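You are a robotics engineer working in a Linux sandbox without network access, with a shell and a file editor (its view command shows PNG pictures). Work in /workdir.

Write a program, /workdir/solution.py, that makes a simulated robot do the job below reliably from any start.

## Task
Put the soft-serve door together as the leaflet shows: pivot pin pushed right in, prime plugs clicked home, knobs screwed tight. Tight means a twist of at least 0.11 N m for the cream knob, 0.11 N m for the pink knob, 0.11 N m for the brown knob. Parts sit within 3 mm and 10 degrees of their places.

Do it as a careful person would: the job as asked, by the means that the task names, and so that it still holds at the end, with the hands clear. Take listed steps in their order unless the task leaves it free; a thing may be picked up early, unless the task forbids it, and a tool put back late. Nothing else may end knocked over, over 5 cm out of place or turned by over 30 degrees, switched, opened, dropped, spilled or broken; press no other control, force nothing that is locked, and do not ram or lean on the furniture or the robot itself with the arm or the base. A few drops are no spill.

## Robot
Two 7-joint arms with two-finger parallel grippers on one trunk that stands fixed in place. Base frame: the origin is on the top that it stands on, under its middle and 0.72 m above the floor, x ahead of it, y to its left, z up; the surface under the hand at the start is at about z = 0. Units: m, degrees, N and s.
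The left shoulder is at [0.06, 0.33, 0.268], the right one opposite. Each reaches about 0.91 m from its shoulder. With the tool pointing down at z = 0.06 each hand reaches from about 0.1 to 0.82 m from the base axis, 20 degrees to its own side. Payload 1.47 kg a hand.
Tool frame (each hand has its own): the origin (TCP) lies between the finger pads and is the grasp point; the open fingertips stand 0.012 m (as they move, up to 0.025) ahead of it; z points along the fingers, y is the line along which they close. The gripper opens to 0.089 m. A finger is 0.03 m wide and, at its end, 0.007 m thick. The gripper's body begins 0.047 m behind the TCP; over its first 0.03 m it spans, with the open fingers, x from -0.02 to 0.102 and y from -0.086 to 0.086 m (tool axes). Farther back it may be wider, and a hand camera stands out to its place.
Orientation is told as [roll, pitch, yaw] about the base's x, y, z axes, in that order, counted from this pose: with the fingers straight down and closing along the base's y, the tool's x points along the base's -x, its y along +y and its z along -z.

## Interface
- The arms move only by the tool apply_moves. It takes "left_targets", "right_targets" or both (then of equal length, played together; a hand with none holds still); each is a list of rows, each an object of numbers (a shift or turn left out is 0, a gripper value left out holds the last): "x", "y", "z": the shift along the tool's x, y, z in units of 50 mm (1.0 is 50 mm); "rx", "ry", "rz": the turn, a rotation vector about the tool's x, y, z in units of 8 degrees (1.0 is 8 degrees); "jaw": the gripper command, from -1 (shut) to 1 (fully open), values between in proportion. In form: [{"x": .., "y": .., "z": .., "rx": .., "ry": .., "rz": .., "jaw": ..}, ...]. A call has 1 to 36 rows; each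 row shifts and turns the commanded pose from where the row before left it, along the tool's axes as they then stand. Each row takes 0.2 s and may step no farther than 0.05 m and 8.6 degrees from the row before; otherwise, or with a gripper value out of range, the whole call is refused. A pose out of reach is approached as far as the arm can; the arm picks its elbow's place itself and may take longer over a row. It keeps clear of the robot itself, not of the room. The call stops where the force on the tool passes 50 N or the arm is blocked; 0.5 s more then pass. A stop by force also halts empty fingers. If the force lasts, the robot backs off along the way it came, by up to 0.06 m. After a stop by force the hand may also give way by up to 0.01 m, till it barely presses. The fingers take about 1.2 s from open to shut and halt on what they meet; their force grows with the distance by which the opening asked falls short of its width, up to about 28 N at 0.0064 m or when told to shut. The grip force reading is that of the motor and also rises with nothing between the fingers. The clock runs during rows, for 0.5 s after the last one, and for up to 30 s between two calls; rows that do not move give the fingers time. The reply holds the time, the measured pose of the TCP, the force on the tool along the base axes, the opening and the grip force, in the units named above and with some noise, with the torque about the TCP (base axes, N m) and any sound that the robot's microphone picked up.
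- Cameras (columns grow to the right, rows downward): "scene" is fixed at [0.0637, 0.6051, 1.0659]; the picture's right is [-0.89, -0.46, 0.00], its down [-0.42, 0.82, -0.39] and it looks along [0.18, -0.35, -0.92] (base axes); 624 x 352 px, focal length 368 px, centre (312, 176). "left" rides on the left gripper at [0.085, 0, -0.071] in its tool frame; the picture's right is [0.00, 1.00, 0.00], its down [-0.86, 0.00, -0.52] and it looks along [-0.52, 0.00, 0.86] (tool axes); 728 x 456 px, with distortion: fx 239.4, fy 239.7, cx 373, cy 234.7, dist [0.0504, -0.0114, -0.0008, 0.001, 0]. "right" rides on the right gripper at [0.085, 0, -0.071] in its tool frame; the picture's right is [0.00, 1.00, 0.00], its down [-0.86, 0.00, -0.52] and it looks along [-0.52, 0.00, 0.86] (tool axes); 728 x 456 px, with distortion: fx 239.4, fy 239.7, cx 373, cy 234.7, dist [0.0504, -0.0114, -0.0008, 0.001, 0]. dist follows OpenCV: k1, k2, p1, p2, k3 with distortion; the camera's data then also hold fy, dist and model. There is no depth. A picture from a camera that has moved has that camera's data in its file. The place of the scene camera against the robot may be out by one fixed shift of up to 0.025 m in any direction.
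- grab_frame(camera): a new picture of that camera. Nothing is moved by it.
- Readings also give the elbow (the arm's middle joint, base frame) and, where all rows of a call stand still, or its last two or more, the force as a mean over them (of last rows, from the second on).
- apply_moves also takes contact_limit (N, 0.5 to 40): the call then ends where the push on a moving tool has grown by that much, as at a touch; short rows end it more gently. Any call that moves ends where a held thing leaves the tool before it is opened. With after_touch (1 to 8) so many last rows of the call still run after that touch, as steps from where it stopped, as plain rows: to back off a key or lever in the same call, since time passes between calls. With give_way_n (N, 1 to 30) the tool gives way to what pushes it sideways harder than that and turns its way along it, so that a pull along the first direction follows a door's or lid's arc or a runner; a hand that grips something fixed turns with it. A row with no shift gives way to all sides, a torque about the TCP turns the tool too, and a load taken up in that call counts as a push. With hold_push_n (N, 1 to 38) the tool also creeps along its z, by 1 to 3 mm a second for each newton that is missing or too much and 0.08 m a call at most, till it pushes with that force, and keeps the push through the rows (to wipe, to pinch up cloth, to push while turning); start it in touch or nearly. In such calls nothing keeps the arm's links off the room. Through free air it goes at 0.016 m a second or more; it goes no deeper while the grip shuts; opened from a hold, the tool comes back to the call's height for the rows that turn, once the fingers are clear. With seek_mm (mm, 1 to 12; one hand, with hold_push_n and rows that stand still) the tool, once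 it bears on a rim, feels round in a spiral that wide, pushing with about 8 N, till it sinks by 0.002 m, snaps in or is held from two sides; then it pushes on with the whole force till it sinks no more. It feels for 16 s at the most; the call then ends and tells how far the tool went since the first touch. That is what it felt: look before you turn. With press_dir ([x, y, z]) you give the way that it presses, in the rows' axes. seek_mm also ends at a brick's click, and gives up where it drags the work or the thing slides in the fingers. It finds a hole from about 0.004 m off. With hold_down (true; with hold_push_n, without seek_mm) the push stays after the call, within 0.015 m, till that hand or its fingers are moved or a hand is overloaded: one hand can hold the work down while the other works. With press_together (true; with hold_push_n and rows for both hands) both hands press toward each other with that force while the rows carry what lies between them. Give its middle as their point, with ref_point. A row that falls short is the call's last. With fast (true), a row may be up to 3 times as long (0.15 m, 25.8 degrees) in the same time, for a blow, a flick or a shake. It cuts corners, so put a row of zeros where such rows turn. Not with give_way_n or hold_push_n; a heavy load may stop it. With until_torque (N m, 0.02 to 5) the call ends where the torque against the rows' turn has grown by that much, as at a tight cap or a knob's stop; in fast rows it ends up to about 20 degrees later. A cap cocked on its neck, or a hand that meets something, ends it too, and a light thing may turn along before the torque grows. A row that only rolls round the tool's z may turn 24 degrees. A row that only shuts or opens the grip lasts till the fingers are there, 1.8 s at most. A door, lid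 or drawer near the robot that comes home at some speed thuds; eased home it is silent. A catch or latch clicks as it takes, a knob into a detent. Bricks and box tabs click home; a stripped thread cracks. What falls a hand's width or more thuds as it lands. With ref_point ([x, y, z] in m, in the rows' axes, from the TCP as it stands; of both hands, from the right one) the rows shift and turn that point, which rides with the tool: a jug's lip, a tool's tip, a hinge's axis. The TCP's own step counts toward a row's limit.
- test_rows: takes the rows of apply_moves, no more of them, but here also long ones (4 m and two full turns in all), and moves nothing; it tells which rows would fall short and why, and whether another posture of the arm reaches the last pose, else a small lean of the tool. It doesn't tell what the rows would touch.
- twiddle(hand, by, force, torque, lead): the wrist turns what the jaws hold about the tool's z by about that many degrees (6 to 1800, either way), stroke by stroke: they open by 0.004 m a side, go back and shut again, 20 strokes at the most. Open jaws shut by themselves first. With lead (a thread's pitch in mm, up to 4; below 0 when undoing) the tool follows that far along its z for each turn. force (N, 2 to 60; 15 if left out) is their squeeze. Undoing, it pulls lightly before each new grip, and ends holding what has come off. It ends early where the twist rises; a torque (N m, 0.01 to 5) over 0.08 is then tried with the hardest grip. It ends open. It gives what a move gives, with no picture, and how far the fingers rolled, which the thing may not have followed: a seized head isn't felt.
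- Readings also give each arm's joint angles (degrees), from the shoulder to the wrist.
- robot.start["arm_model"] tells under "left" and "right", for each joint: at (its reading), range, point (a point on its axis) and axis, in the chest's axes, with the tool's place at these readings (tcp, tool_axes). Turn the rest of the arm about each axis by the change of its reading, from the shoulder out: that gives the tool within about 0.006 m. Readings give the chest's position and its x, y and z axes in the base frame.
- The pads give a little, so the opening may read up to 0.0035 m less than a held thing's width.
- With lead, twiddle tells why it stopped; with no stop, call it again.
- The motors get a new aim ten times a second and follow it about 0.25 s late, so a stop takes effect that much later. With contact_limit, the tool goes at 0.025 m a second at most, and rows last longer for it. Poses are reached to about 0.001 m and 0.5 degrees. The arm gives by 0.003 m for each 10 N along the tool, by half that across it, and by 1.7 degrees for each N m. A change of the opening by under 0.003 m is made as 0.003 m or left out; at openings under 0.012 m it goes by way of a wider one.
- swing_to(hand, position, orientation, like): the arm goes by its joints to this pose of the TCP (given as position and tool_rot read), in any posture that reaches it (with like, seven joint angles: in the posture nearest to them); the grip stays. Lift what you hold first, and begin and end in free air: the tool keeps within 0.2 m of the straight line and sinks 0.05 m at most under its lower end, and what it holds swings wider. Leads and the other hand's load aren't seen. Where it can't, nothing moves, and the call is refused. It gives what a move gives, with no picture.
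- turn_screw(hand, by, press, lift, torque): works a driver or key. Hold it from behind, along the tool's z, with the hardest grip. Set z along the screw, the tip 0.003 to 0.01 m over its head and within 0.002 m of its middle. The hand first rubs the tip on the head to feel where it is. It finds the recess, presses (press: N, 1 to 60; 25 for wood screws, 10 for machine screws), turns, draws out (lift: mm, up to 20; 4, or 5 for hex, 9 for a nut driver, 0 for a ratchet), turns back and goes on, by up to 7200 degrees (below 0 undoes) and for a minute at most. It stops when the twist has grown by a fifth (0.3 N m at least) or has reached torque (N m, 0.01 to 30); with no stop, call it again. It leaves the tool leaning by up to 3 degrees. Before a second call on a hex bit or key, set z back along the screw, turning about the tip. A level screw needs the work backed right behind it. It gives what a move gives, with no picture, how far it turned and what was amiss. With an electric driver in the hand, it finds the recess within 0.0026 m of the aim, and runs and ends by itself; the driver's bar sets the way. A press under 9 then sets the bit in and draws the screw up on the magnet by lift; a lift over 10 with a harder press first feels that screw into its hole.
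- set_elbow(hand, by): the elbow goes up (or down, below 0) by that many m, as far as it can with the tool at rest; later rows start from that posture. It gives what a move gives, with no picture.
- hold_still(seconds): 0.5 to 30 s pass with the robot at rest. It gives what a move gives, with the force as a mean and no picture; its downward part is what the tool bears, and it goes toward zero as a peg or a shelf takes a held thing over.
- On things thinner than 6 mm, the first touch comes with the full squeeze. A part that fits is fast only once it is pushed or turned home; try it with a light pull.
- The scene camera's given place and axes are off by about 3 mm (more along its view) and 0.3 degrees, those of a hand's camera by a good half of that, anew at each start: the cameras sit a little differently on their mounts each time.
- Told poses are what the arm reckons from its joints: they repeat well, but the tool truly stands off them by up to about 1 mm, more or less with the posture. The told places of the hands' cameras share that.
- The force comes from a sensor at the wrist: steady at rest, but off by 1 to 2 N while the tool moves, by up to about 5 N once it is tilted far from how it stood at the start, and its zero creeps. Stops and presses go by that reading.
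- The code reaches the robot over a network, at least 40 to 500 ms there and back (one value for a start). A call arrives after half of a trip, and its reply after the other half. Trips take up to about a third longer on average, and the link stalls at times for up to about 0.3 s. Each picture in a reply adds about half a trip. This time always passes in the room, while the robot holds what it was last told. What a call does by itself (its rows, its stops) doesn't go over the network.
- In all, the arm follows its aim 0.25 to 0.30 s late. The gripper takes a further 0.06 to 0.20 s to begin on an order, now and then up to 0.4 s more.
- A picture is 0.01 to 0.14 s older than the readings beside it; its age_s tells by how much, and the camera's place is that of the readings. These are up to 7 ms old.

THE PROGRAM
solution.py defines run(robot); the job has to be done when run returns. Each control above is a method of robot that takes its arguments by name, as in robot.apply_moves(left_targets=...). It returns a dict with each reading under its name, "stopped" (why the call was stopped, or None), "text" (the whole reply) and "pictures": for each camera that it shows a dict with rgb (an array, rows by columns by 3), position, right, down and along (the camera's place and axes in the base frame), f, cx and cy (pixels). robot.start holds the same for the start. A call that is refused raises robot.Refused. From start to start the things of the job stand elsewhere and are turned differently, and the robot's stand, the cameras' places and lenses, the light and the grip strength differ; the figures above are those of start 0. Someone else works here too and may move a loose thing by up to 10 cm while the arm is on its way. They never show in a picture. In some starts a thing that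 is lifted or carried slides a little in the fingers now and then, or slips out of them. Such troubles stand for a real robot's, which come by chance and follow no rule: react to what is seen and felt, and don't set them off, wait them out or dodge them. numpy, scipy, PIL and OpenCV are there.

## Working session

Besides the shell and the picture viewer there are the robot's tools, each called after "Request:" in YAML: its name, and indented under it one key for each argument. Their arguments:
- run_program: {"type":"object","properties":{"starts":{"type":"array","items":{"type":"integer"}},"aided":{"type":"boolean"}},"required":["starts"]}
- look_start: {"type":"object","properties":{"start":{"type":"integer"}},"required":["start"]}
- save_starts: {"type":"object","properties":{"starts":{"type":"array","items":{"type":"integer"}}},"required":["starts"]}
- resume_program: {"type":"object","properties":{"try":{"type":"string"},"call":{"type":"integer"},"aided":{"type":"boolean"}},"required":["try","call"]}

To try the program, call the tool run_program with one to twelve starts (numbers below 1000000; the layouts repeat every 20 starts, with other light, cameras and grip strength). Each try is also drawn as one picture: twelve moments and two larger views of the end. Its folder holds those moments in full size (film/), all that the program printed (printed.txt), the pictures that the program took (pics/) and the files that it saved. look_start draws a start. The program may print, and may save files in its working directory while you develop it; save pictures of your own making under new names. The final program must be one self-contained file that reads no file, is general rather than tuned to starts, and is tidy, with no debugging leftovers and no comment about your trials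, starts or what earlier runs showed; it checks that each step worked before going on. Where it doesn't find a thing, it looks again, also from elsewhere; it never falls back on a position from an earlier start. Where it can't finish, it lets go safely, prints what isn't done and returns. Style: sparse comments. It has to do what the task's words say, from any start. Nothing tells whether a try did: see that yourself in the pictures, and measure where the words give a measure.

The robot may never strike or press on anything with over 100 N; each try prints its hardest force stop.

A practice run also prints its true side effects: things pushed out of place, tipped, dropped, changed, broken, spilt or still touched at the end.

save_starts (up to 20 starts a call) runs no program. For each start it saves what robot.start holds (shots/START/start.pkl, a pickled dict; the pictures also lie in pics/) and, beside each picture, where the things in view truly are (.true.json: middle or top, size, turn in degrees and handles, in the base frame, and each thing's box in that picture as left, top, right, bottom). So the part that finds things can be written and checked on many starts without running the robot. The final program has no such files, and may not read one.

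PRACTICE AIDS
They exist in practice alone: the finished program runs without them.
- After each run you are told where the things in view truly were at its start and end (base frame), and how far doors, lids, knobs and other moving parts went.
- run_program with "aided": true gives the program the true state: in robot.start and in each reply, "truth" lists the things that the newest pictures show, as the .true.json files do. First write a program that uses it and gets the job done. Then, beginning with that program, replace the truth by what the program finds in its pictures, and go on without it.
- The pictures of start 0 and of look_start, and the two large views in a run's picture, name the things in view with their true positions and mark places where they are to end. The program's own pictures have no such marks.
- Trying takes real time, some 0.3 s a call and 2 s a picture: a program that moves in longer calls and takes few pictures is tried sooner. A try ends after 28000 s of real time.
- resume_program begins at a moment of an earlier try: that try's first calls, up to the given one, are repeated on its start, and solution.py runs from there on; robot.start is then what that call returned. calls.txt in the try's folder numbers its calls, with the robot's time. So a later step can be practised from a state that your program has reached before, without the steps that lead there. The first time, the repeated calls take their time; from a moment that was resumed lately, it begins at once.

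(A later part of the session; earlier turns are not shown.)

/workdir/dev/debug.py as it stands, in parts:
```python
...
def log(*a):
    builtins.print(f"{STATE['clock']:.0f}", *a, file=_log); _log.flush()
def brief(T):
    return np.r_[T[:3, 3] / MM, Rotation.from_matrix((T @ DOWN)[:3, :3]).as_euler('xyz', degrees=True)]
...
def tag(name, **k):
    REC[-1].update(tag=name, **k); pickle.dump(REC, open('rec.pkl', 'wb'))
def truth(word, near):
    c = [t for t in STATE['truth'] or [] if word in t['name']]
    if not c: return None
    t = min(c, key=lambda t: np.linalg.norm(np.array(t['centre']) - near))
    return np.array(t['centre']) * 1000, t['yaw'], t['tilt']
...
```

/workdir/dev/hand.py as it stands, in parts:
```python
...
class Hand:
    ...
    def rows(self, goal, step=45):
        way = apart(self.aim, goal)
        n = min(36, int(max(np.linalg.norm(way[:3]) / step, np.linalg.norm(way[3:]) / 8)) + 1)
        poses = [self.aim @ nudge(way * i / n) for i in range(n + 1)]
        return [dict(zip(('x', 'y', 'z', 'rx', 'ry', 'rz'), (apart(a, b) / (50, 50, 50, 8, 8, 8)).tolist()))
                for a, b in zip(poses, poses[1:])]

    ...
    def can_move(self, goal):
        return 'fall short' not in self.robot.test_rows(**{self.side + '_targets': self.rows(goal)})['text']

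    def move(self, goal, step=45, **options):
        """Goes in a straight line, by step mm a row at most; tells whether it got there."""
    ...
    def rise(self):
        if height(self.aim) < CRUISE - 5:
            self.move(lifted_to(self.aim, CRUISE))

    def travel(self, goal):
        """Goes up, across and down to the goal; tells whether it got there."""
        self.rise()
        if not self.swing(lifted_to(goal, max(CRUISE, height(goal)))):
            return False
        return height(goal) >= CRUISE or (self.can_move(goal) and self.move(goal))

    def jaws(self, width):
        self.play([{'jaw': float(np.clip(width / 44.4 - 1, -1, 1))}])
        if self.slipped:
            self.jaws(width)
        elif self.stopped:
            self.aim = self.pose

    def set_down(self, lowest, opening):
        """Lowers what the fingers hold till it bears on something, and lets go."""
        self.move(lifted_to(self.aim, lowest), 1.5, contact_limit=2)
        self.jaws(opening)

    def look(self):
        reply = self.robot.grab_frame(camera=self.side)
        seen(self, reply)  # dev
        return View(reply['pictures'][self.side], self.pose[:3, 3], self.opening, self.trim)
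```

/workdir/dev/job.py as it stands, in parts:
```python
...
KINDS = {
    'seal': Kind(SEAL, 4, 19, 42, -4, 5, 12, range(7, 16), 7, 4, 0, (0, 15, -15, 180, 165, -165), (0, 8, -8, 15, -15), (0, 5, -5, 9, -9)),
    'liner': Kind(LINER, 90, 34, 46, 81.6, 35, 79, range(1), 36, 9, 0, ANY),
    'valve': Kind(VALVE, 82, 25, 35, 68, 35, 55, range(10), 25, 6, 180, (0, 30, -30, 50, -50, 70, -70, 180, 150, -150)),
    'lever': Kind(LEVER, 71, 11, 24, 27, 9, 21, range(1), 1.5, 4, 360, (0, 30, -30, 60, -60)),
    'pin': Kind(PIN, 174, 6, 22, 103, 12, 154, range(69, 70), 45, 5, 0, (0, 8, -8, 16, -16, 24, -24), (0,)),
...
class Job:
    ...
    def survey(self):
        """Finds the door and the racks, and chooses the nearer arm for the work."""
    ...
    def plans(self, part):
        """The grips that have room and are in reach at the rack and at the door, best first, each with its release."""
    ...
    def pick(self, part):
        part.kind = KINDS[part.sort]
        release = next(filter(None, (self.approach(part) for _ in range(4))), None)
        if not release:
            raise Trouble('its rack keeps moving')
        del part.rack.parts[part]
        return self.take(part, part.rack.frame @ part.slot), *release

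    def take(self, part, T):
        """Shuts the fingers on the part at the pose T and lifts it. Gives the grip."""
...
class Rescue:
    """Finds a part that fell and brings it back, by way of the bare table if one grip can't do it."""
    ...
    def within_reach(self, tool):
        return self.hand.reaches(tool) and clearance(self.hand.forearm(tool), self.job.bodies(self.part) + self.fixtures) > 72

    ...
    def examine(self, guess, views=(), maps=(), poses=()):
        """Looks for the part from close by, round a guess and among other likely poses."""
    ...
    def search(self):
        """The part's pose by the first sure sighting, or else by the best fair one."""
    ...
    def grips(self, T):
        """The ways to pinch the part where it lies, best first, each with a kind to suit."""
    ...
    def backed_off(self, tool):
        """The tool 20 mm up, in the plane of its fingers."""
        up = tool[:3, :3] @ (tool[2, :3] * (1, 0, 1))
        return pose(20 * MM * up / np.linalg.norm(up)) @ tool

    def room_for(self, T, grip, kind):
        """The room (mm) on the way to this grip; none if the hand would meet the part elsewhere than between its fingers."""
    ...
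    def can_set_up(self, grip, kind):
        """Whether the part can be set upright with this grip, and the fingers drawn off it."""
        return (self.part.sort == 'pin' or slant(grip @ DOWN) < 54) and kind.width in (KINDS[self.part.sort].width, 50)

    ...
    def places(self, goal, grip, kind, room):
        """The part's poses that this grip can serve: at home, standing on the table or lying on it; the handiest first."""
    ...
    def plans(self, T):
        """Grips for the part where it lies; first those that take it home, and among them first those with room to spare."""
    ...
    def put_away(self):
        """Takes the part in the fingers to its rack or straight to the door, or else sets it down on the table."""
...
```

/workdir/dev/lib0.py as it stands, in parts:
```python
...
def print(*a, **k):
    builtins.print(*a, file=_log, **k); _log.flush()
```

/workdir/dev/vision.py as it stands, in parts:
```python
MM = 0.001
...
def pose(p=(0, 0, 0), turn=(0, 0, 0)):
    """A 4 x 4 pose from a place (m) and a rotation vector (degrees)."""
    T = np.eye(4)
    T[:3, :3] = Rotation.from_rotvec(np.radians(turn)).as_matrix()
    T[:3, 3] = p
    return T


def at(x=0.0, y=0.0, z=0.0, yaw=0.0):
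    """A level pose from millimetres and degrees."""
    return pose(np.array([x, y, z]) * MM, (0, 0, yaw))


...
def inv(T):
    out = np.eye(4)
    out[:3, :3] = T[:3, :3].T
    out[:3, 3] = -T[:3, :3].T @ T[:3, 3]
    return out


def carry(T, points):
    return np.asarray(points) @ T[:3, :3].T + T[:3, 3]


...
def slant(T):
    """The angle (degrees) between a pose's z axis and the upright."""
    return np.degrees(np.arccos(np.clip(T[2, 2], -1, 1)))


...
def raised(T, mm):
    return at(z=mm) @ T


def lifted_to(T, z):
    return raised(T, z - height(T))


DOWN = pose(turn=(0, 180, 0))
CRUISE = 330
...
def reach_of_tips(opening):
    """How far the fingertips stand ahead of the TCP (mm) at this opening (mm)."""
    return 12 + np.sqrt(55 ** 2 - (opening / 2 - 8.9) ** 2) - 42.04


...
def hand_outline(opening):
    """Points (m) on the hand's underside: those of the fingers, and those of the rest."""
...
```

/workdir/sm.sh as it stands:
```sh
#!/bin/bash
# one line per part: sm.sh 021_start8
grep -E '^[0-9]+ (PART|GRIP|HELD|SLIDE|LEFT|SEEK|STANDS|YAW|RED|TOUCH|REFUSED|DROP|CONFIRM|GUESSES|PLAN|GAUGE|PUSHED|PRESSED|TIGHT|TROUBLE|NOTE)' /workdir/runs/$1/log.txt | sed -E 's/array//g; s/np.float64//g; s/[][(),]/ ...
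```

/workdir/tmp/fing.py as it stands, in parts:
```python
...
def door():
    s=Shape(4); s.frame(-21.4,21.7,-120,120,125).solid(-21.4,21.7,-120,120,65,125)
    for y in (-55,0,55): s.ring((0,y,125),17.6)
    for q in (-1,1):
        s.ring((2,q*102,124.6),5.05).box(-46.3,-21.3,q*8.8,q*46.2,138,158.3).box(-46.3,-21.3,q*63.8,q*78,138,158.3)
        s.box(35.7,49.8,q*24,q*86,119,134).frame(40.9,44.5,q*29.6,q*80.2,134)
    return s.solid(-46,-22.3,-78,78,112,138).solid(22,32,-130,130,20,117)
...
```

View /workdir/tmp/a.png

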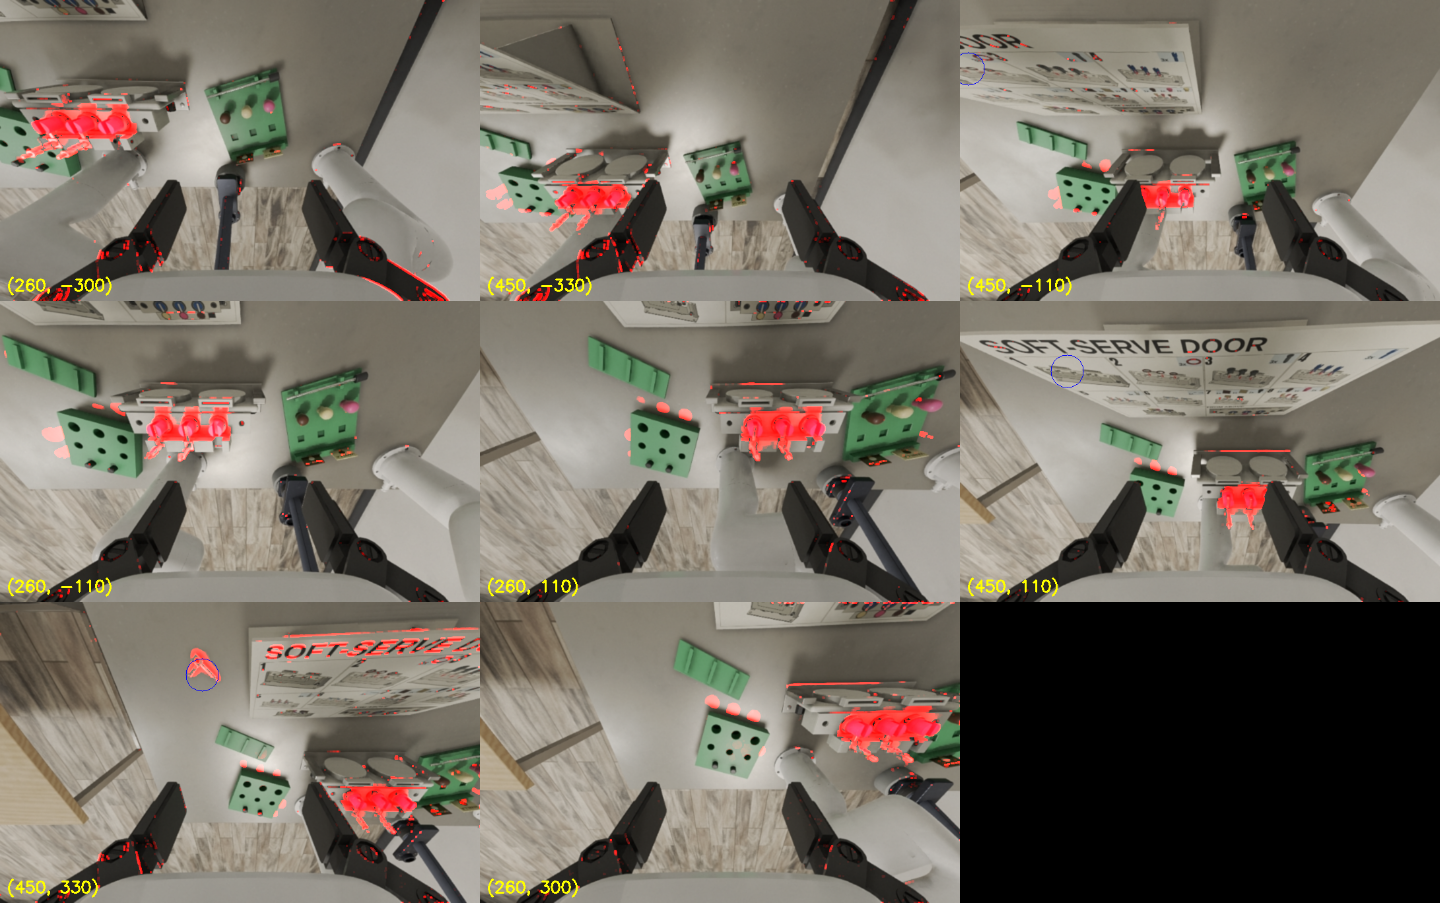

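```bash
cd /workdir; cat > tmp/c25.py <<'E'
import glob,re,collections
stat=collections.defaultdict(lambda:[0,0]); rows=[]
for f in sorted(glob.glob('/workdir/runs/0[3-5]*_start*/log.txt')):
    part=None; plan=None; cur=None
    for l in open(f):
        w=l.split()
        if len(w)<2: continue
        if w[1]=='PART': part=w[3]; plan=None; cur=None; name=' '.join(w[2:4])
        if w[1]=='GRIP': plan='rack'
        m=re.match(r'\d+ PLAN (\w+) ([\d.]+) (\d+) \[(.*?)\] \[(.*?)\]',l)
        if m: plan=(m[1],m[3],abs(int(float(m[4].split()[4])))>25); det=l.strip()
        if 'move<take' in l and plan: cur=(part,plan); stat[cur][0]+=1
        if cur and ('DROP' in l or 'on purpose' in l or 'inject' in l): stat[cur][0]-=1; cur=None
        if cur and 'NOTE' in l and ('slipped' in l or 'not in the fingers' in l):
            stat[cur][1]+=1; rows.append((f.split('/')[3],name,plan,det if plan!='rack' else '')); cur=None
for k,v in sorted(stat.items(),key=str): print(k,v)
for r in rows: print(*r)
E
python3 tmp/c25.py
```

```text
('card', 'rack') [105, 2]
('card', ('home', '3', False)) [3, 0]
('card', ('home', '50', True)) [6, 0]
('card', ('lie', '3', False)) [2, 1]
('card', ('lie', '50', False)) [9, 0]
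('card', ('lie', '50', True)) [2, 0]
('card', ('lie', '60', False)) [4, 0]
('card', ('lie', '60', True)) [1, 0]
('knob', 'rack') [149, 1]
('knob', ('home', '26', True)) [8, 0]
('knob', ('lie', '18', False)) [3, 0]
('knob', ('lie', '26', False)) [2, 0]
('lever', 'rack') [238, 4]
('lever', ('home', '11', False)) [22, 0]
('lever', ('home', '11', True)) [18, 5]
('lever', ('lie', '11', False)) [9, 0]
('lever', ('lie', '11', True)) [1, 0]
('lever', ('lie', '17', False)) [5, 2]
('lever', ('lie', '6', False)) [4, 0]
('lever', ('lie', '71', True)) [1, 0]
('lever', ('stand', '11', False)) [2, 1]
('lever', ('stand', '11', True)) [1, 0]
('liner', 'rack') [232, 2]
('liner', ('home', '34', False)) [2, 0]
('liner', ('lie', '24', False)) [1, 1]
('pin', 'rack') [74, 3]
('pin', ('home', '6', False)) [11, 0]
('pin', ('lie', '17', False)) [2, 0]
('pin', ('lie', '6', False)) [1, 0]
('plug', 'rack') [109, 0]
('plug', ('lie', '18', False)) [1, 0]
('plug', ('stand', '18', False)) [9, 1]
('plug', ('stand', '18', True)) [3, 1]
('seal', 'rack') [248, 3]
('seal', ('home', '19', False)) [6, 2]
('seal', ('home', '19', True)) [4, 1]
('seal', ('stand', '19', False)) [1, 0]
('valve', 'rack') [238, 0]
('valve', ('home', '25', True)) [4, 0]
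044_start112 middle lever rack 
044_start113 pink knob rack 
044_start121 pivot pin rack 
044_start122 pivot pin rack 
044_start122 vanilla card rack 
046_start112 middle liner rack 
046_start112 left lever rack 
046_start113 chocolate card rack 
047_start68 middle seal rack 
048_start41 middle seal ('home', '19', True) 1565 PLAN home 6 19 [288. 578.  37.  -0.  39. 157.] [-14.3  -1.2]
048_start42 middle seal ('home', '19', False) 1538 PLAN home 6 19 [240. 521.  42.  -0.  15.  91.] [-11.   -4.5]
048_start42 middle seal ('home', '19', False) 1618 PLAN home 6 19 [229. 528.  36.   0.  -0.  91.] [ 0.  -3.3]
048_start49 chocolate card ('lie', '3', False) 448 PLAN lie 6 3 [ 111. -501.   80.    1.  -15.   91.] [ 0. -9.]
050_start14 right seal rack 
051_start48 right plug ('stand', '18', False) 2546 PLAN stand 6 18 [ 402.  655.   48.    1.   -0. -132.] [-6.5 -9. ]
051_start48 right plug ('stand', '18', True) 2674 PLAN stand 6 18 [ 444.  655.   35.   -8.  -39. -164.] [13.3 -2.2]
051_start51 middle lever ('stand', '11', False) 1056 PLAN stand 6 11 [ 100. -563.   67.   -5.  -15.    4.] [19.5 -8.7]
051_start51 middle lever ('home', '11', True) 1246 PLAN home 6 11 [ 373. -668.   32.   -0.   47. -141.] [-6.7  4. ]
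052_start14 right liner ('lie', '24', False) 501 PLAN lie 6 24 [ 267.   44.   38.    0.  -15. -106.] [ 44.2 -15.6]
053_start133 left liner rack 
054_start41 left lever rack 
054_start41 left lever ('home', '11', True) 570 PLAN home 6 11 [407. 652.  31.   0.  47. 177.] [-6.8  4. ]
054_start41 left lever ('home', '11', True) 695 PLAN home 6 11 [ 406.  652.   31.   -0.   47. -180.] [-6.8  4. ]
056_start143 right lever rack 
056_start143 right lever ('home', '11', True) 695 PLAN home 2.5 11 [428. 656.  31.  -9.  47. 155.] [-6.6  3.8]
056_start143 right lever ('home', '11', True) 1214 PLAN home 6 11 [429. 659.  31.  -0.  47. 160.] [-6.6  3.8]
056_start143 right lever ('lie', '17', False) 1325 PLAN lie 6 17 [415. 647.  32.  -0.  -0. -29.] [54.1 -0.2]
056_start143 right lever ('lie', '17', False) 1590 PLAN lie 6 17 [ 489.  664.   28.   -0.    0. -160.] [-52.9  -1.2]
056_start145 left seal rack 
056_start146 pivot pin rack 
```

```bash
cd /workdir; cat rs.sh mk.sh; ls dev; awk '$0 ~ /12(2[0-9]|3[0-9]|4[0-9])\./' runs/056_start143/calls.txt | cut -c1-160 | head -20; grep -B3 -A3 'left the tool' runs/054_start41/log.txt runs/051_start51/log.txt | cut -c1-230 | sed 's/runs\///' | head -70
```

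```text
#!/bin/bash
for d in /workdir/runs/$1_*; do echo "# ${d##*_}"; W=9000 /workdir/sm.sh ${d##*/} | sed -E 's/GRIP[^|]*\|//g; s/REFUSED[^|]*/R/g; s/CONFIRM/C/g; s/GUESSES ([-0-9.]*)[^|]*/G\1/g; s/PLAN/P/g; s/HELD (stuck|low)[^|]*\|//g; s/\|\|/|/g; s/TROUBLE it/!!/; s/(R\|)+/R|/g; s/NOTE the fingers met[^|]*\|//g; s/NOTE //g; s/(C 0\.[0-9]+) -?[0-9]+ -?[0-9]+ (-?[0-9]+ [0-9]+) e /\1 \2 e/g; s/(P [a-z]+ [0-9.]+ [0-9]+) -?[0-9]+ -?[0-9]+ [0-9]+ (-?[0-9]+ -?[0-9]+) -?[0-9]+ [-0-9.]+ [-0-9.]+ ?\|/\1 \2|/g; s/(P [a-z]+) [0-9]+ -?[0-9]+ [0-9]+ (-?[0-9]+ -?[0-9]+) -?[0-9]+\.?\|/\1> \2|/g' | grep . | cut -c1-${W:-520}; grep -h Error $d/log.txt; done
#!/bin/bash
cd /workdir/dev; cat "$@" > ../solution.py
debug.py
e1.py
e10.py
e11.py
e12.py
e13.py
e14.py
e15.py
e16.py
e17.py
e18.py
e19.py
e2.py
e20.py
e21.py
e22.py
e23.py
e24.py
e25.py
e26.py
e27.py
e28.py
e3.py
e4.py
e5.py
e6.py
e7.py
e8.py
e9.py
hand.py
hand0.py
hand_v4.py
hand_v6.py
head.py
job.py
job_v1.py
job_v2.py
job_v3.py
job_v4.py
job_v5.py
job_v6.py
job_v7.py
kin.py
lib0.py
models.py
search.py
search_v2.py
vision.py
733 1220.9 s apply_moves
734 1225.2 s swing_to
735 1225.4 s test_rows
736 1237.3 s apply_moves
737 1240.9 s apply_moves
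738 1242.2 s apply_moves
739 1243.7 s apply_moves
740 1245.9 s apply_moves
741 1247.4 s swing_to
742 1249.6 s apply_moves
054_start41/log.txt-386 NOTE inject [12.3 -7. ] True
054_start41/log.txt-387     jaws<take [ 184.9    6.3   69.7    0.2    7.  -166.9] w 10.9 27.9 F [0.4, 0.0, -0.2] q [ 67  -6   4 154 -12  32  95] 
054_start41/log.txt-388     move<take [ 185.     6.7   86.7    0.3    7.  -166.9] w 10.9 28.0 F [0.2, -0.5, -1.2] q [ 67  -9   4 154 -11  35  94] 
054_start41/log.txt:389     move<rise [ 185.     6.3  217.8    0.5    7.1 -166.8] w 0.0 22.3 F [0.2, -0.1, -0.4] q [ 70 -24   3 143  -7  61  89] stopped in row 4 (left hand): the held thing left the tool; the commanded pose i
054_start41/log.txt-389 NOTE it slipped out of the fingers
054_start41/log.txt-390     move<rise [ 184.5    7.4  329.7    0.6    7.1 -166.9] w 0.0 22.5 F [0.4, 0.1, -0.1] q [ 68 -27   4 126  -5  79  86] 
054_start41/log.txt-392     jaws<retrieve [ 184.8    7.3  329.8    0.5    7.1 -166.9] w 88.8 0.1 F [0.3, -0.2, -0.5] q [ 68 -27   4 126  -5  80  86] 
--
054_start41/log.txt-597     jaws<take [408.1 652.3  32.1   0.   47.1 177.1] w 10.9 27.5 F [0.7, 0.6, 0.0] q [ -51   19   -3  137   99   39 -146] 
054_start41/log.txt-598     move<take [407.5 652.2  49.2   0.   47.  177.1] w 10.9 27.6 F [0.6, 0.9, -1.0] q [ -51   16   -3  138   96   39 -143] 
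054_start41/log.txt-600     move<rise [406.8 652.2 330.3  -0.1  46.8 177.1] w 10.9 27.7 F [0.6, 1.0, -1.0] q [-54 -18  -3 132  52  52 -88] 
054_start41/log.txt:603     swing<travel<<genexpr> [237.7  -4.8 321.2  -1.1 -40.6 107.8] w 0.0 22.4 F [-1.0, -2.3, -0.5] q [ 64  15   2  84  -6 121  -7] heard: thud | stopped (left hand): the held thing left the tool; the com
054_start41/log.txt-603 NOTE it slipped out of the fingers
054_start41/log.txt-604     move<rise [241.8  -2.2 330.2  -0.8 -40.4 108.3] w 0.0 23.1 F [0.5, -1.1, -0.3] q [ 64  15   2  82  -6 122  -8] 
054_start41/log.txt-606     jaws<retrieve [241.9  -2.2 330.1  -0.8 -40.4 108.3] w 88.8 0.2 F [0.3, -1.2, -0.4] q [ 64  15   2  82  -6 122  -8] 
--
054_start41/log.txt-722     jaws<take [ 406.5  652.8   32.1    0.4   47.1 -179.2] w 10.9 28.1 F [0.7, 1.2, -0.3] q [ -50   18   -4  138  103   38 -147] 
054_start41/log.txt-724     move<take [ 406.5  652.8   49.2    0.4   47.  -179.2] w 10.9 27.3 F [0.5, 0.9, -1.4] q [ -49   15   -4  139  100   37 -144] 
054_start41/log.txt-726     move<rise [ 406.7  651.9  330.7    0.2   46.8 -179.3] w 10.9 27.4 F [1.1, 0.5, -1.2] q [-53 -20  -3 134  51  49 -85] 
054_start41/log.txt:727     swing<travel<<genexpr> [501.  473.  313.1   0.   33.9 153.2] w 0.0 22.4 F [1.7, 0.4, -0.8] q [-30 -18   1 130  36  53 -74] heard: thud | stopped (left hand): the held thing left the tool; the comma
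054_start41/log.txt-727 NOTE it slipped out of the fingers
054_start41/log.txt-728     move<rise [498.8 478.5 331.8   0.   34.4 154.1] w 0.0 22.5 F [0.5, 0.4, -0.2] q [-31 -19   1 128  35  55 -72] 
054_start41/log.txt-730     jaws<retrieve [499.  478.5 332.   -0.1  34.5 154. ] w 88.8 0.2 F [0.2, 0.8, -0.3] q [-31 -18   1 128  35  55 -73] 
--
051_start51/log.txt-1288     move<insert [ 165.2 -564.6   81.6   -0.1  -46.8 -179.4] w 10.9 27.4 F [-0.4, -0.6, -0.2] q [-37   4  -4 146 -30  72 -21] 
051_start51/log.txt-1290     move<insert [ 164.6 -564.6   75.8   -0.1  -46.8 -179.4] w 10.9 27.5 F [-0.4, -0.6, 1.3] q [-37   5  -4 146 -31  71 -21] stopped in row 6 (right hand): CONTACT
051_start51/log.txt-1290 LEFT 9.1
051_start51/log.txt:1297     seek<insert [ 166.4 -560.5   73.7   -0.1  -46.8 -179.4] w 0.0 22.2 F [-0.3, -0.8, 0.7] q [-36   5  -4 146 -30  71 -20] the right tool went since the first touch: [0.0015, 0.0041, -0.0019] | stoppe
051_start51/log.txt-1297 NOTE it slipped out of the fingers
051_start51/log.txt-1299     move<rise [ 166.7 -560.5  330.     0.   -46.5 -179.4] w 0.0 22.4 F [-0.1, -0.5, 1.2] q [-34 -19  -2 125 -28 112 -38] 
051_start51/log.txt-1301     jaws<retrieve [ 166.7 -560.3  330.     0.   -46.8 -179.4] w 89.0 0.0 F [-0.5, -0.7, 0.5] q [-34 -19  -2 125 -29 112 -38] 
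```

```bash
cd /workdir; cat dev/e27.py; cat sm.sh; sed -n 1,140p dev/vision.py
```

```text
_take = Job.take
CHANCE = dict(seal=.05, liner=.15, valve=.2, lever=.5, pin=.7, card=.7, plug=.3, knob=.35)
_done = set()
def _bad(job, part, T):
    grip = _take(job, part, T)
    if part not in _done:
        _done.add(part)
        rng = np.random.default_rng(int(abs(T[0, 3]) * 1e8))
        if rng.uniform() < CHANCE[part.sort]:
            drop(job, part, grip, part.seat, rng); job.robot.hold_still(seconds=1)
            raise Lost('dropped on purpose')
    return grip
Job.take = _bad
#!/bin/bash
# one line per part: sm.sh 021_start8
grep -E '^[0-9]+ (PART|GRIP|HELD|SLIDE|LEFT|SEEK|STANDS|YAW|RED|TOUCH|REFUSED|DROP|CONFIRM|GUESSES|PLAN|GAUGE|PUSHED|PRESSED|TIGHT|TROUBLE|NOTE)' /workdir/runs/$1/log.txt | sed -E 's/array//g; s/np.float64//g; s/[][(),]//g; s/ +/ /g; s/\. / /g; s/-0 /0 /g; s/^[0-9]+ //; s/HELD high/H/; s/GRIP 0 0 0 [0-9.]+ 0 [0-9.]+ *//; s/^LEFT/L/; s/^STANDS/S/; s/ None//; s/\.0 / /g' | awk '/^PART/{printf "\n%s %s:",substr($2,1,1),$3; next} {printf "%s|",$0}' | cut -c1-${W:-300}; echo
MM = 0.001
X, Y, Z = np.eye(3)


def pose(p=(0, 0, 0), turn=(0, 0, 0)):
    """A 4 x 4 pose from a place (m) and a rotation vector (degrees)."""
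    T = np.eye(4)
    T[:3, :3] = Rotation.from_rotvec(np.radians(turn)).as_matrix()
    T[:3, 3] = p
    return T


def at(x=0.0, y=0.0, z=0.0, yaw=0.0):
    """A level pose from millimetres and degrees."""
    return pose(np.array([x, y, z]) * MM, (0, 0, yaw))


def nudge(v):
    """A small pose change: three shifts (mm) and three turns (degrees)."""
    return pose(np.asarray(v[:3]) * MM, v[3:])


def inv(T):
    out = np.eye(4)
    out[:3, :3] = T[:3, :3].T
    out[:3, 3] = -T[:3, :3].T @ T[:3, 3]
    return out


def carry(T, points):
    return np.asarray(points) @ T[:3, :3].T + T[:3, 3]


def apart(A, B):
    """B as seen from A: shifts in mm, turns in degrees."""
    D = inv(A) @ B
    return np.r_[D[:3, 3] / MM, np.degrees(Rotation.from_matrix(D[:3, :3]).as_rotvec())]


def heading(T):
    return np.degrees(np.arctan2(T[1, 0], T[0, 0]))


def slant(T):
    """The angle (degrees) between a pose's z axis and the upright."""
    return np.degrees(np.arccos(np.clip(T[2, 2], -1, 1)))


def height(T):
    return T[2, 3] / MM


def raised(T, mm):
    return at(z=mm) @ T


def lifted_to(T, z):
    return raised(T, z - height(T))


DOWN = pose(turn=(0, 180, 0))
CRUISE = 330
MOUNT = at(85, 0, -71) @ pose(turn=(0, -31.2, 0)) @ at(yaw=90)


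class Shape:
    """Edges to match in pictures, and the solids that hide edges. Given in mm."""

    def __init__(self, spacing=3.0):
        self.spacing = spacing
        self.marks = np.zeros((0, 6))
        self.flanks = np.zeros((0, 5))
        self.boxes = []
        self.drums = []

    def line(self, a, b):
        a, b = np.array(a, float), np.array(b, float)
        n = max(1, int(np.linalg.norm(b - a) / self.spacing))
        points = a + np.outer((np.arange(n) + 1) / (n + 1), b - a)
        self.marks = np.r_[self.marks, np.c_[points, np.tile((b - a) / np.linalg.norm(b - a), (n, 1))]]
        return self

    def loop(self, *corners):
        for a, b in zip(corners, corners[1:] + corners[:1]):
            self.line(a, b)
        return self

    def frame(self, x0, x1, y0, y1, z):
        return self.loop((x0, y0, z), (x1, y0, z), (x1, y1, z), (x0, y1, z))

    def ring(self, centre, r, u=X, v=Y):
        a = np.linspace(0, 2 * np.pi, max(16, 4 * int(2 * r / self.spacing)), endpoint=False)[:, None]
        self.marks = np.r_[self.marks, np.c_[centre + r * (np.cos(a) * u + np.sin(a) * v), np.cos(a) * v - np.sin(a) * u]]
        return self

    def solid(self, x0, x1, y0, y1, z0, z1):
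        self.boxes.append(np.sort([[x0, y0, z0], [x1, y1, z1]], axis=0))
        return self

    def box(self, x0, x1, y0, y1, z0, z1, foot=False):
        for x in (x0, x1):
            for y in (y0, y1):
                self.line((x, y, z0), (x, y, z1))
        for z in (z0, z1) if foot else (z1,):
            self.frame(x0, x1, y0, y1, z)
        return self.solid(x0, x1, y0, y1, z0, z1)

    def lathe(self, *profile, x=0.0, y=0.0):
        """A body of revolution about z, from (radius, height) pairs going upward."""
        for (r0, z0), (r1, z1) in zip(profile, profile[1:]):
            if z1 > z0:
                n = max(1, int(1.5 * np.hypot(r1 - r0, z1 - z0) / self.spacing))
                t = (np.arange(n) + 0.5) / n
                rows = [(x, y, r0 + s * (r1 - r0), z0 + s * (z1 - z0), (r1 - r0) / (z1 - z0)) for s in t]
                self.flanks = np.r_[self.flanks, rows]
                self.drums.append((x, y, min(r0, r1), z0, z1))
        return self

    def edges(self, eye):
        """Edge points and tangents (m) for an eye in the shape's frame, and which of them can show."""
        x, y, r, z, k = self.flanks.T
        ex, ey, ez = eye / MM
        c = (r + k * (ez - z)) / np.hypot(ex - x, ey - y)
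        out, real = [self.marks], [np.ones(len(self.marks), bool)]
        for side in (-1, 1):
            a = np.arctan2(ey - y, ex - x) + side * np.arccos(np.clip(c, -1, 1))
            out.append(np.c_[x + r * np.cos(a), y + r * np.sin(a), z, k * np.cos(a), k * np.sin(a), np.ones(len(z))])
            real.append(np.abs(c) < 0.98)
        out = np.vstack(out)
        return out[:, :3] * MM, out[:, 3:], np.concatenate(real)

    def outline(self):
        """Points (m) all round the shape."""
        x, y, r, z, _ = self.flanks.T
        return np.vstack([self.marks[:, :3]] + [np.c_[x + r * np.cos(a), y + r * np.sin(a), z] for a in np.arange(0, 6.2, np.pi / 6)]) * MM

    def hides(self, eye, points, grow=-0.25):
        """Which points lie behind this shape's solids, made larger by grow (mm)."""
        o = eye / MM
        d = points / MM - o
```

```bash
cd /workdir; cat > dev/e29.py <<'E'


def run(robot):
    job = Job(robot); job.survey(); hand = job.hand
    part = job.todo[11]
    grip, *_ = job.pick(part)
    res = Rescue(job, part)
    place = next(res.places('lie', grip, part.kind, 3))
    lying = job.door.frame @ at(200, 400 * np.sign(hand.base[1]))
    hand.travel(lifted_to(place @ grip, CRUISE)); hand.move(raised(place @ grip, 10), contact_limit=3); hand.set_down(0, 24)
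    guess = hand.pose @ inv(grip); job.held = None
    def show(name, T, grip):
        hand.look(); tag(name)
        t = truth('lever', hand.pose[:3, 3])
        log('NOTE', name, carry(inv(hand.pose), t[0] * MM) / MM, t[1], t[2], hand.opening)
    for trial in range(9):
        hand.rise(); hand.jaws(89); part.kind = KINDS['lever']
        share, T = res.examine(guess)
        if share < 0.5:
            T = res.search()
        pivotz = (47, 38, 30, 56)
        options = [(g, k) for g, k in res.grips(T) if res.can_set_up(g, k) and res.room_for(T, g, k) > (6, 2.5, 2.5)[trial % 3] and res.within_reach(T @ g)]
        log('NOTE options', len(options), [((inv(g @ at(z=reach_of_tips(11))))[[0, 2], 3] / MM).round(1).tolist() + [round(slant(T @ g @ DOWN))] for g, k in options[:6]])
        if options:
            g, kind = options[0] if trial % 3 < 2 else min(options, key=lambda o: carry(o[0], (0, 0, 0.02))[2])
        else:
            g, kind = next(res.plans(T))
        tool, part.kind = T @ g, kind
        hand.jaws(kind.spread)
        if not (hand.travel(lifted_to(res.backed_off(tool), CRUISE)) and hand.can_move(res.backed_off(tool))):
            continue
        log('NOTE grip', brief(tool), (inv(g @ at(z=reach_of_tips(11))))[[0, 2], 3] / MM, 'lowest', carry(tool, np.vstack(hand_outline(11)))[:, 2].min() / MM, 'axis', carry(T, (0, 0, .047))[2] / MM)
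        hand.move(res.backed_off(tool), contact_limit=5); hand.move(tool, 1.5, contact_limit=2.5)
        guess = T
        try:
            grip = job.take(part, T); low = hand.aim
            show('lifted', T, grip)
            robot.hold_still(seconds=8); show('held', T, grip)
            for _ in range(2):
                hand.move(raised(low, 90)); hand.move(low)
            show('shaken', T, grip)
            if not options:
                res.put_away(); guess = part.last_seen
            else:
                hand.set_down(0, 22)
        except Lost as lost:
            log('NOTE', lost)
        job.held = None
E
./mk.sh head.py debug.py vision.py models.py search.py hand.py job.py e29.py; sed -n 140,260p dev/vision.py | grep -n -A22 'def reach_of_tips\|def hand_shape'
```

```text
29:def reach_of_tips(opening):
30-    """How far the fingertips stand ahead of the TCP (mm) at this opening (mm)."""
31-    return 12 + np.sqrt(55 ** 2 - (opening / 2 - 8.9) ** 2) - 42.04
32-
33-
34:def hand_shape(opening):
35-    half, tip = opening / 2, reach_of_tips(opening)
36-    shape = Shape().solid(-30, 30, -90, 90, -90, -49)
37-    for s in (-1, 1):
38-        shape.solid(-16, 16, s * (half + 0.2), s * (half + 9), tip - 45, tip)
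39-        shape.solid(-14, 14, s * (half + 1), s * (half + 14), tip - 60, tip - 17)
40-        shape.solid(-20, 20, s * (half + 1), s * 90, -75, tip - 43)
41-    return shape
42-
43-
44-@lru_cache
45-def hand_outline(opening):
46-    """Points (m) on the hand's underside: those of the fingers, and those of the rest."""
47-    half, tip = opening / 2, reach_of_tips(opening)
48-    fingers = Shape()
49-    body = Shape(5).frame(-26, 30, -53, 53, -46).frame(-34, 34, -54, 54, -80).frame(-58, -34, -18, 18, -82).frame(72, 112, -20, 20, -66)
50-    for z in (-130, -180, -230):
51-        body.ring((0, 0, z), 48)
52-    for s in (-1, 1):
53-        fingers.frame(-15.5, 15.5, s * half, s * (half + 7.5), tip).frame(-15.5, 15.5, s * half, s * (half + 13), tip - 12)
54-        fingers.frame(-16, 16, s * half, s * (half + 17), tip - 45)
55-        for x in (-7, 7):
56-            body.line((x, s * (half + 17), tip - 45), (x, s * (56 + 0.45 * opening), -36 - 0.25 * opening))
```

Request:
run_program:
  starts: [143,1]
  aided: true

```text
start 143: the program ran to its end; ended at 744 s after 360 calls; force stops 0; side effects: none; picture: runs/057_start143/film.png
truly, at the start (base frame, m): spout seal middle [0.344, 0.632, 0.021], turned -114.0 degrees; spout liner middle [0.194, 0.575, 0.052], turned -108.0 degrees; draw valve middle [0.142, 0.592, 0.048], turned -108.0 degrees; draw lever middle [0.167, -0.015, 0.042], turned -75.0 degrees; spout seal middle [0.321, 0.582, 0.021], turned -114.0 degrees; spout liner middle [0.177, 0.523, 0.052], turned -108.0 degrees; draw valve middle [0.125, 0.54, 0.048], turned -108.0 degrees; draw lever middle [0.181, -0.068, 0.042], turned -75.0 degrees; spout seal middle [0.298, 0.532, 0.021], turned -114.0 degrees;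 spout liner middle [0.16, 0.471, 0.052], turned -108.0 degrees; draw valve middle [0.108, 0.488, 0.048], turned -108.0 degrees; draw lever middle [0.196, -0.121, 0.042], turned -75.0 degrees; pivot pin middle [0.288, -0.042, 0.032], turned 29.0 degrees; vanilla card middle [0.124, -0.126, 0.045], turned -75.0 degrees; cream knob middle [0.234, -0.054, 0.039], turned -75.0 degrees; pink knob middle [0.249, -0.107, 0.039], turned -75.0 degrees
truly, at the end (base frame, m): spout seal middle [0.344, 0.632, 0.021], turned -114.0 degrees; spout liner middle [0.194, 0.575, 0.052], turned -108.0 degrees; draw valve middle [0.142, 0.592, 0.048], turned -108.0 degrees; draw lever middle [0.167, -0.015, 0.042], turned -75.0 degrees; spout seal middle [0.321, 0.582, 0.021], turned -114.0 degrees; spout liner middle [0.177, 0.523, 0.052], turned -108.0 degrees; draw valve middle [0.125, 0.54, 0.048], turned -108.0 degrees; draw lever middle [0.181, -0.068, 0.042], turned -75.0 degrees; spout liner middle [0.16, 0.471, 0.052], turned -108.0 degrees; draw valve middle [0.108, 0.488, 0.048], turned -108.0 degrees; draw lever middle [0.437, 0.636, 0.023], turned -89.0 degrees; pivot pin middle [0.288, -0.042, 0.032], turned 29.0 degrees; vanilla card middle [0.124, -0.126, 0.045], turned -75.0 degrees; chocolate card middle [0.103, -0.049, 0.045], turned -75.0 degrees; cream knob middle [0.234, -0.054, 0.039], turned -75.0 degrees; pink knob middle [0.249, -0.107, 0.039], turned -75.0 degrees

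start 1: the program ran to its end; ended at 726 s after 368 calls; force stops 0; side effects: none; picture: runs/057_start1/film.png
truly, at the start (base frame, m): spout seal middle [0.327, 0.556, 0.021], turned -109.0 degrees; spout liner middle [0.108, 0.602, 0.052], turned -76.0 degrees; draw valve middle [0.054, 0.589, 0.048], turned -76.0 degrees; draw lever middle [0.201, 0.01, 0.042], turned -77.0 degrees; spout seal middle [0.309, 0.504, 0.021], turned -109.0 degrees; spout liner middle [0.121, 0.549, 0.052], turned -76.0 degrees; draw valve middle [0.067, 0.536, 0.048], turned -76.0 degrees; draw lever middle [0.213, -0.044, 0.042], turned -77.0 degrees; spout seal middle [0.291, 0.452, 0.021], turned -109.0 degrees; spout liner middle [0.134, 0.495, 0.052], turned -76.0 degrees; draw valve middle [0.08, 0.482, 0.048], turned -76.0 degrees; draw lever middle [0.225, -0.098, 0.042], turned -77.0 degrees; pivot pin middle [0.321, -0.023, 0.032], turned 26.0 degrees; vanilla card middle [0.153, -0.099, 0.045], turned -77.0 degrees; chocolate card middle [0.136, -0.02, 0.045], turned -77.0 degrees; cream knob middle [0.266, -0.032, 0.039], turned -77.0 degrees
truly, at the end (base frame, m): spout liner middle [0.108, 0.602, 0.052], turned -76.0 degrees; draw valve middle [0.054, 0.589, 0.048], turned -76.0 degrees; draw lever middle [0.201, 0.01, 0.042], turned -77.0 degrees; spout liner middle [0.121, 0.549, 0.052], turned -76.0 degrees; draw valve middle [0.067, 0.536, 0.048], turned -76.0 degrees; draw lever middle [0.213, -0.044, 0.042], turned -77.0 degrees; draw lever middle [0.416, 0.654, 0.023], turned -74.0 degrees; pivot pin middle [0.321, -0.023, 0.032], turned 26.0 degrees; vanilla card middle [0.153, -0.099, 0.045], turned -77.0 degrees;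 chocolate card middle [0.136, -0.02, 0.045], turned -77.0 degrees; cream knob middle [0.266, -0.032, 0.039], turned -77.0 degrees; pink knob middle [0.278, -0.086, 0.039], turned -77.0 degrees; brown knob middle [0.254, 0.021, 0.039], turned -77.0 degrees; prime plug middle [0.012, 0.551, 0.039], turned -76.0 degrees; prime plug middle [0.025, 0.497, 0.039], turned -76.0 degrees; valve rack middle [0.072, 0.537, 0.021], turned -76.0 degrees
```

```bash
cd /workdir; for s in 143 1; do echo "# $s"; grep -E 'NOTE' runs/057_start$s/log.txt | cut -c1-170; done
```

```text
# 143
120 NOTE options 14 [[22.7, 28.2, 47], [29.4, 34.2, 47], [21.6, 29.3, 47], [21.6, 29.3, 47], [21.6, 29.3, 47], [16.0, 22.2, 47]]
133 NOTE grip [419.5 637.9  30.6   0.   47.  179. ] [22.7 28.2] lowest 2.342620849881169 axis 7.006682653430684
151 NOTE lifted [ 5.5  0.1 17.6] -90.0 95 11.2
151 NOTE held [ 5.5  0.1 17.6] -90.0 95 11.2
167 NOTE shaken [ 5.5 -0.1 17.5] -90.0 95 10.9
193 NOTE options 18 [[22.5, 28.4, 47], [17.1, 21.1, 47], [22.5, 28.4, 47], [21.4, 29.5, 47], [29.2, 34.4, 47], [22.5, 28.4, 47]]
205 NOTE grip [419.7 637.3  30.7  -0.   47.  179.6] [22.5 28.4] lowest 2.3681555812040607 axis 7.0322173847535705
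223 NOTE lifted [ 6.3  0.2 18.2] -90.0 95 10.9
223 NOTE held [ 6.3 -0.8 18.2] -90.0 95 10.9
238 NOTE shaken [ 5.7 -0.2 17.1] -90.0 95 10.9
264 NOTE options 2 [[21.4, 29.5, 47], [14.7, 23.4, 47]]
276 NOTE grip [429.4 637.4  30.1  -0.   47.  179.7] [14.7 23.4] lowest 1.8260012660860185 axis 4.219956995340114
295 NOTE lifted [ 0.7 -1.6 10. ] -89.0 94 11.2
295 NOTE held [ 0.7 -1.6 10. ] -90.0 94 11.2
310 NOTE shaken [ 0.3 -0.7 10.4] -90.0 94 10.9
336 NOTE options 9 [[22.7, 28.2, 47], [21.6, 29.3, 47], [21.6, 29.3, 47], [28.3, 35.3, 47], [16.0, 22.2, 47], [21.6, 29.3, 47]]
347 NOTE grip [ 421.4  637.4   30.5   -0.    47.  -179.5] [22.7 28.2] lowest 2.2120744605069604 axis 6.876136264056478
366 NOTE lifted [ 6.  -0.5 16.7] -89.0 95 10.9
366 NOTE held [ 5.2 -0.5 17.4] -89.0 95 10.9
381 NOTE shaken [ 5.3  0.2 16.5] -89.0 95 10.9
407 NOTE options 19 [[23.8, 27.1, 47], [22.6, 28.3, 47], [22.6, 28.3, 47], [22.6, 28.3, 47], [29.3, 34.4, 47], [17.1, 21.0, 47]]
419 NOTE grip [ 421.1  637.4   29.1    0.    47.  -179.3] [23.8 27.1] lowest 0.8487636491185356 axis 7.20884792668605
438 NOTE lifted [ 5.5 -0.5 16.2] -89.0 95 10.9
438 NOTE held [ 5.5 -0.5 16.2] -89.0 95 10.9
453 NOTE shaken [ 5.2  0.3 15.8] -89.0 95 10.9
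479 NOTE options 19 [[23.4, 27.5, 47], [22.2, 28.7, 47], [22.2, 28.7, 47], [22.2, 28.7, 47], [16.8, 21.4, 47], [28.8, 34.8, 47]]
492 NOTE grip [ 428.9  640.8   33.     8.7   46.7 -173. ] [14.5 23.7] lowest 3.786632307626006 axis 7.331455491799026
510 NOTE lifted [-2.2  1.2 12.4] -88.0 95 10.9
510 NOTE held [-2.2  1.2 12.4] -88.0 95 10.9
525 NOTE shaken [-2.3  1.3 12.6] -88.0 95 10.9
553 NOTE options 9 [[22.7, 28.2, 47], [21.6, 29.3, 47], [21.6, 29.3, 47], [21.6, 29.3, 47], [16.0, 22.2, 47], [28.3, 35.3, 47]]
564 NOTE grip [ 420.3  637.6   30.6   -0.    47.  -178.4] [22.7 28.2] lowest 2.2958665544966923 axis 6.959928358046202
583 NOTE lifted [ 4.2 -0.2 18.1] -88.0 95 10.9
583 NOTE held [ 4.2 -0.2 18.1] -88.0 95 10.9
598 NOTE shaken [ 5.5 -0.3 17.8] -88.0 94 10.9
625 NOTE options 19 [[23.5, 27.4, 47], [22.3, 28.6, 47], [16.9, 21.3, 47], [22.3, 28.6, 47], [28.9, 34.7, 47], [22.3, 28.6, 47]]
637 NOTE grip [ 420.1  637.    29.2   -0.    47.  -178.2] [23.5 27.4] lowest 0.9497637621064189 axis 7.309848039673929
655 NOTE lifted [ 5.8 -0.1 16. ] -87.0 95 10.9
655 NOTE held [ 5.8 -0.1 16. ] -87.0 95 10.9
670 NOTE shaken [ 6.   0.3 15.9] -88.0 95 10.9
696 NOTE options 16 [[23.0, 27.8, 47], [23.0, 27.8, 47], [23.0, 27.8, 47], [21.9, 28.9, 47], [17.5, 20.7, 47], [29.8, 33.8, 47]]
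708 NOTE grip [ 429.4  640.3   32.9    8.7   46.7 -171.8] [15.2 22.9] lowest 3.680663117731485 axis 6.997289164621555
726 NOTE lifted [-13.   -0.1  21. ] -89.0 96 6.0
726 NOTE held [-13.   -0.1  21. ] -89.0 96 6.0
741 NOTE shaken [-13.3   0.5  20.5] -89.0 96 6.0
# 1
119 NOTE options 1 [[15.2, 23.0, 47]]
131 NOTE grip [ 410.1  653.7   30.6    0.    47.  -163.1] [15.2 23. ] lowest 2.2819796485933663 axis 4.5273245056063915
150 NOTE lifted [ 0.4  0.3 11.5] -73.0 95 10.8
150 NOTE held [ 0.4  0.3 11.5] -73.0 95 10.8
163 NOTE shaken [ 0.   1.3 11.6] -73.0 95 10.8
188 NOTE options 14 [[23.6, 27.3, 47], [22.4, 28.5, 47], [16.9, 21.3, 47], [22.4, 28.5, 47], [21.3, 29.6, 47], [29.0, 34.6, 47]]
200 NOTE grip [ 401.5  651.2   29.2    0.    47.  -163.4] [23.6 27.3] lowest 0.9015406512451335 axis 7.261624928812643
218 NOTE lifted [ 6.7  0.9 15.7] -73.0 95 10.8
218 NOTE held [ 6.9 -0.  15.9] -73.0 95 10.8
232 NOTE shaken [ 6.2  0.6 16.4] -73.0 95 10.8
258 NOTE options 14 [[23.5, 27.4, 47], [22.3, 28.6, 47], [21.2, 29.7, 47], [22.3, 28.6, 47], [28.9, 34.8, 47], [16.9, 21.3, 47]]
269 NOTE grip [ 409.   656.3   33.     8.7   46.7 -157.6] [14.6 23.6] lowest 3.8027490060851092 axis 7.332793732357377
287 NOTE lifted [-2.4  2.5 13.7] -73.0 95 10.8
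287 NOTE held [-2.4  2.5 13.7] -73.0 95 10.8
301 NOTE shaken [-1.7  1.9 13.5] -73.0 95 10.8
326 NOTE options 10 [[22.6, 28.3, 47], [29.3, 34.3, 47], [21.5, 29.4, 47], [28.2, 35.4, 47], [16.0, 22.2, 47], [21.5, 29.3, 47]]
338 NOTE grip [ 400.9  650.9   30.7   -0.    47.  -163. ] [22.6 28.3] lowest 2.4404748598776496 axis 7.104536663427164
357 NOTE lifted [ 5.8  1.3 18.2] -73.0 95 10.8
357 NOTE held [ 5.8  1.3 18.2] -73.0 95 10.8
370 NOTE shaken [ 6.2  1.3 17.7] -73.0 95 10.8
396 NOTE options 14 [[23.6, 27.3, 47], [22.4, 28.5, 47], [22.5, 28.4, 47], [29.1, 34.5, 47], [17.0, 21.2, 47], [21.3, 29.6, 47]]
407 NOTE grip [ 399.9  650.6   29.2   -0.    47.  -163.3] [23.6 27.3] lowest 0.8966084826850761 axis 7.256692760252596
426 NOTE lifted [ 6.6  0.8 16.5] -74.0 95 10.8
426 NOTE held [ 6.6  0.8 16.5] -74.0 95 10.8
440 NOTE shaken [ 6.4  1.4 16.7] -74.0 95 10.8
465 NOTE options 13 [[22.6, 28.3, 47], [22.6, 28.2, 47], [17.2, 21.0, 47], [29.3, 34.3, 47], [21.5, 29.4, 47], [28.2, 35.4, 47]]
477 NOTE grip [ 407.7  655.4   32.8    8.7   46.7 -157.6] [14.9 23.3] lowest 3.563175456670953 axis 6.994680623287891
495 NOTE lifted [-2.1  2.2 12.6] -74.0 95 10.8
495 NOTE held [-2.1  2.2 12.6] -73.0 95 10.8
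508 NOTE shaken [-2.   2.8 12.7] -74.0 95 10.8
534 NOTE options 11 [[22.4, 28.5, 47], [17.0, 21.2, 47], [21.3, 29.6, 47], [29.0, 34.6, 47], [21.3, 29.6, 47], [15.8, 22.4, 47]]
546 NOTE grip [ 399.1  650.4   30.9    0.    47.  -163.7] [22.4 28.5] lowest 2.605584864956857 axis 7.269646668506366
564 NOTE lifted [ 6.5  0.6 18.6] -74.0 95 10.8
564 NOTE held [ 5.8  0.3 17.9] -74.0 95 10.8
579 NOTE shaken [ 6.1  0.7 18.1] -74.0 95 10.8
606 NOTE options 14 [[23.5, 27.4, 47], [22.3, 28.6, 47], [16.9, 21.3, 47], [28.9, 34.7, 47], [22.3, 28.6, 47], [21.2, 29.7, 47]]
617 NOTE grip [ 399.3  650.6   29.3    0.    47.  -164.2] [23.5 27.4] lowest 1.0333999285928457 axis 7.393484206160358
636 NOTE lifted [ 5.6  0.9 17.2] -75.0 95 10.8
636 NOTE held [ 5.6  0.9 17.2] -75.0 95 10.8
650 NOTE shaken [ 5.8  0.3 16.9] -75.0 95 10.8
677 NOTE options 13 [[22.6, 28.3, 47], [22.6, 28.3, 47], [21.5, 29.4, 47], [17.1, 21.0, 47], [29.3, 34.3, 47], [21.5, 29.4, 47]]
688 NOTE grip [ 407.2  655.4   32.8    8.7   46.7 -159.1] [14.9 23.3] lowest 3.5865936155047295 axis 7.023876546479408
707 NOTE lifted [-2.2  2.2 12.5] -75.0 95 10.8
707 NOTE held [-2.2  2.2 12.5] -75.0 95 10.8
721 NOTE shaken [-2.7  2.2 12.4] -75.0 95 10.8
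```

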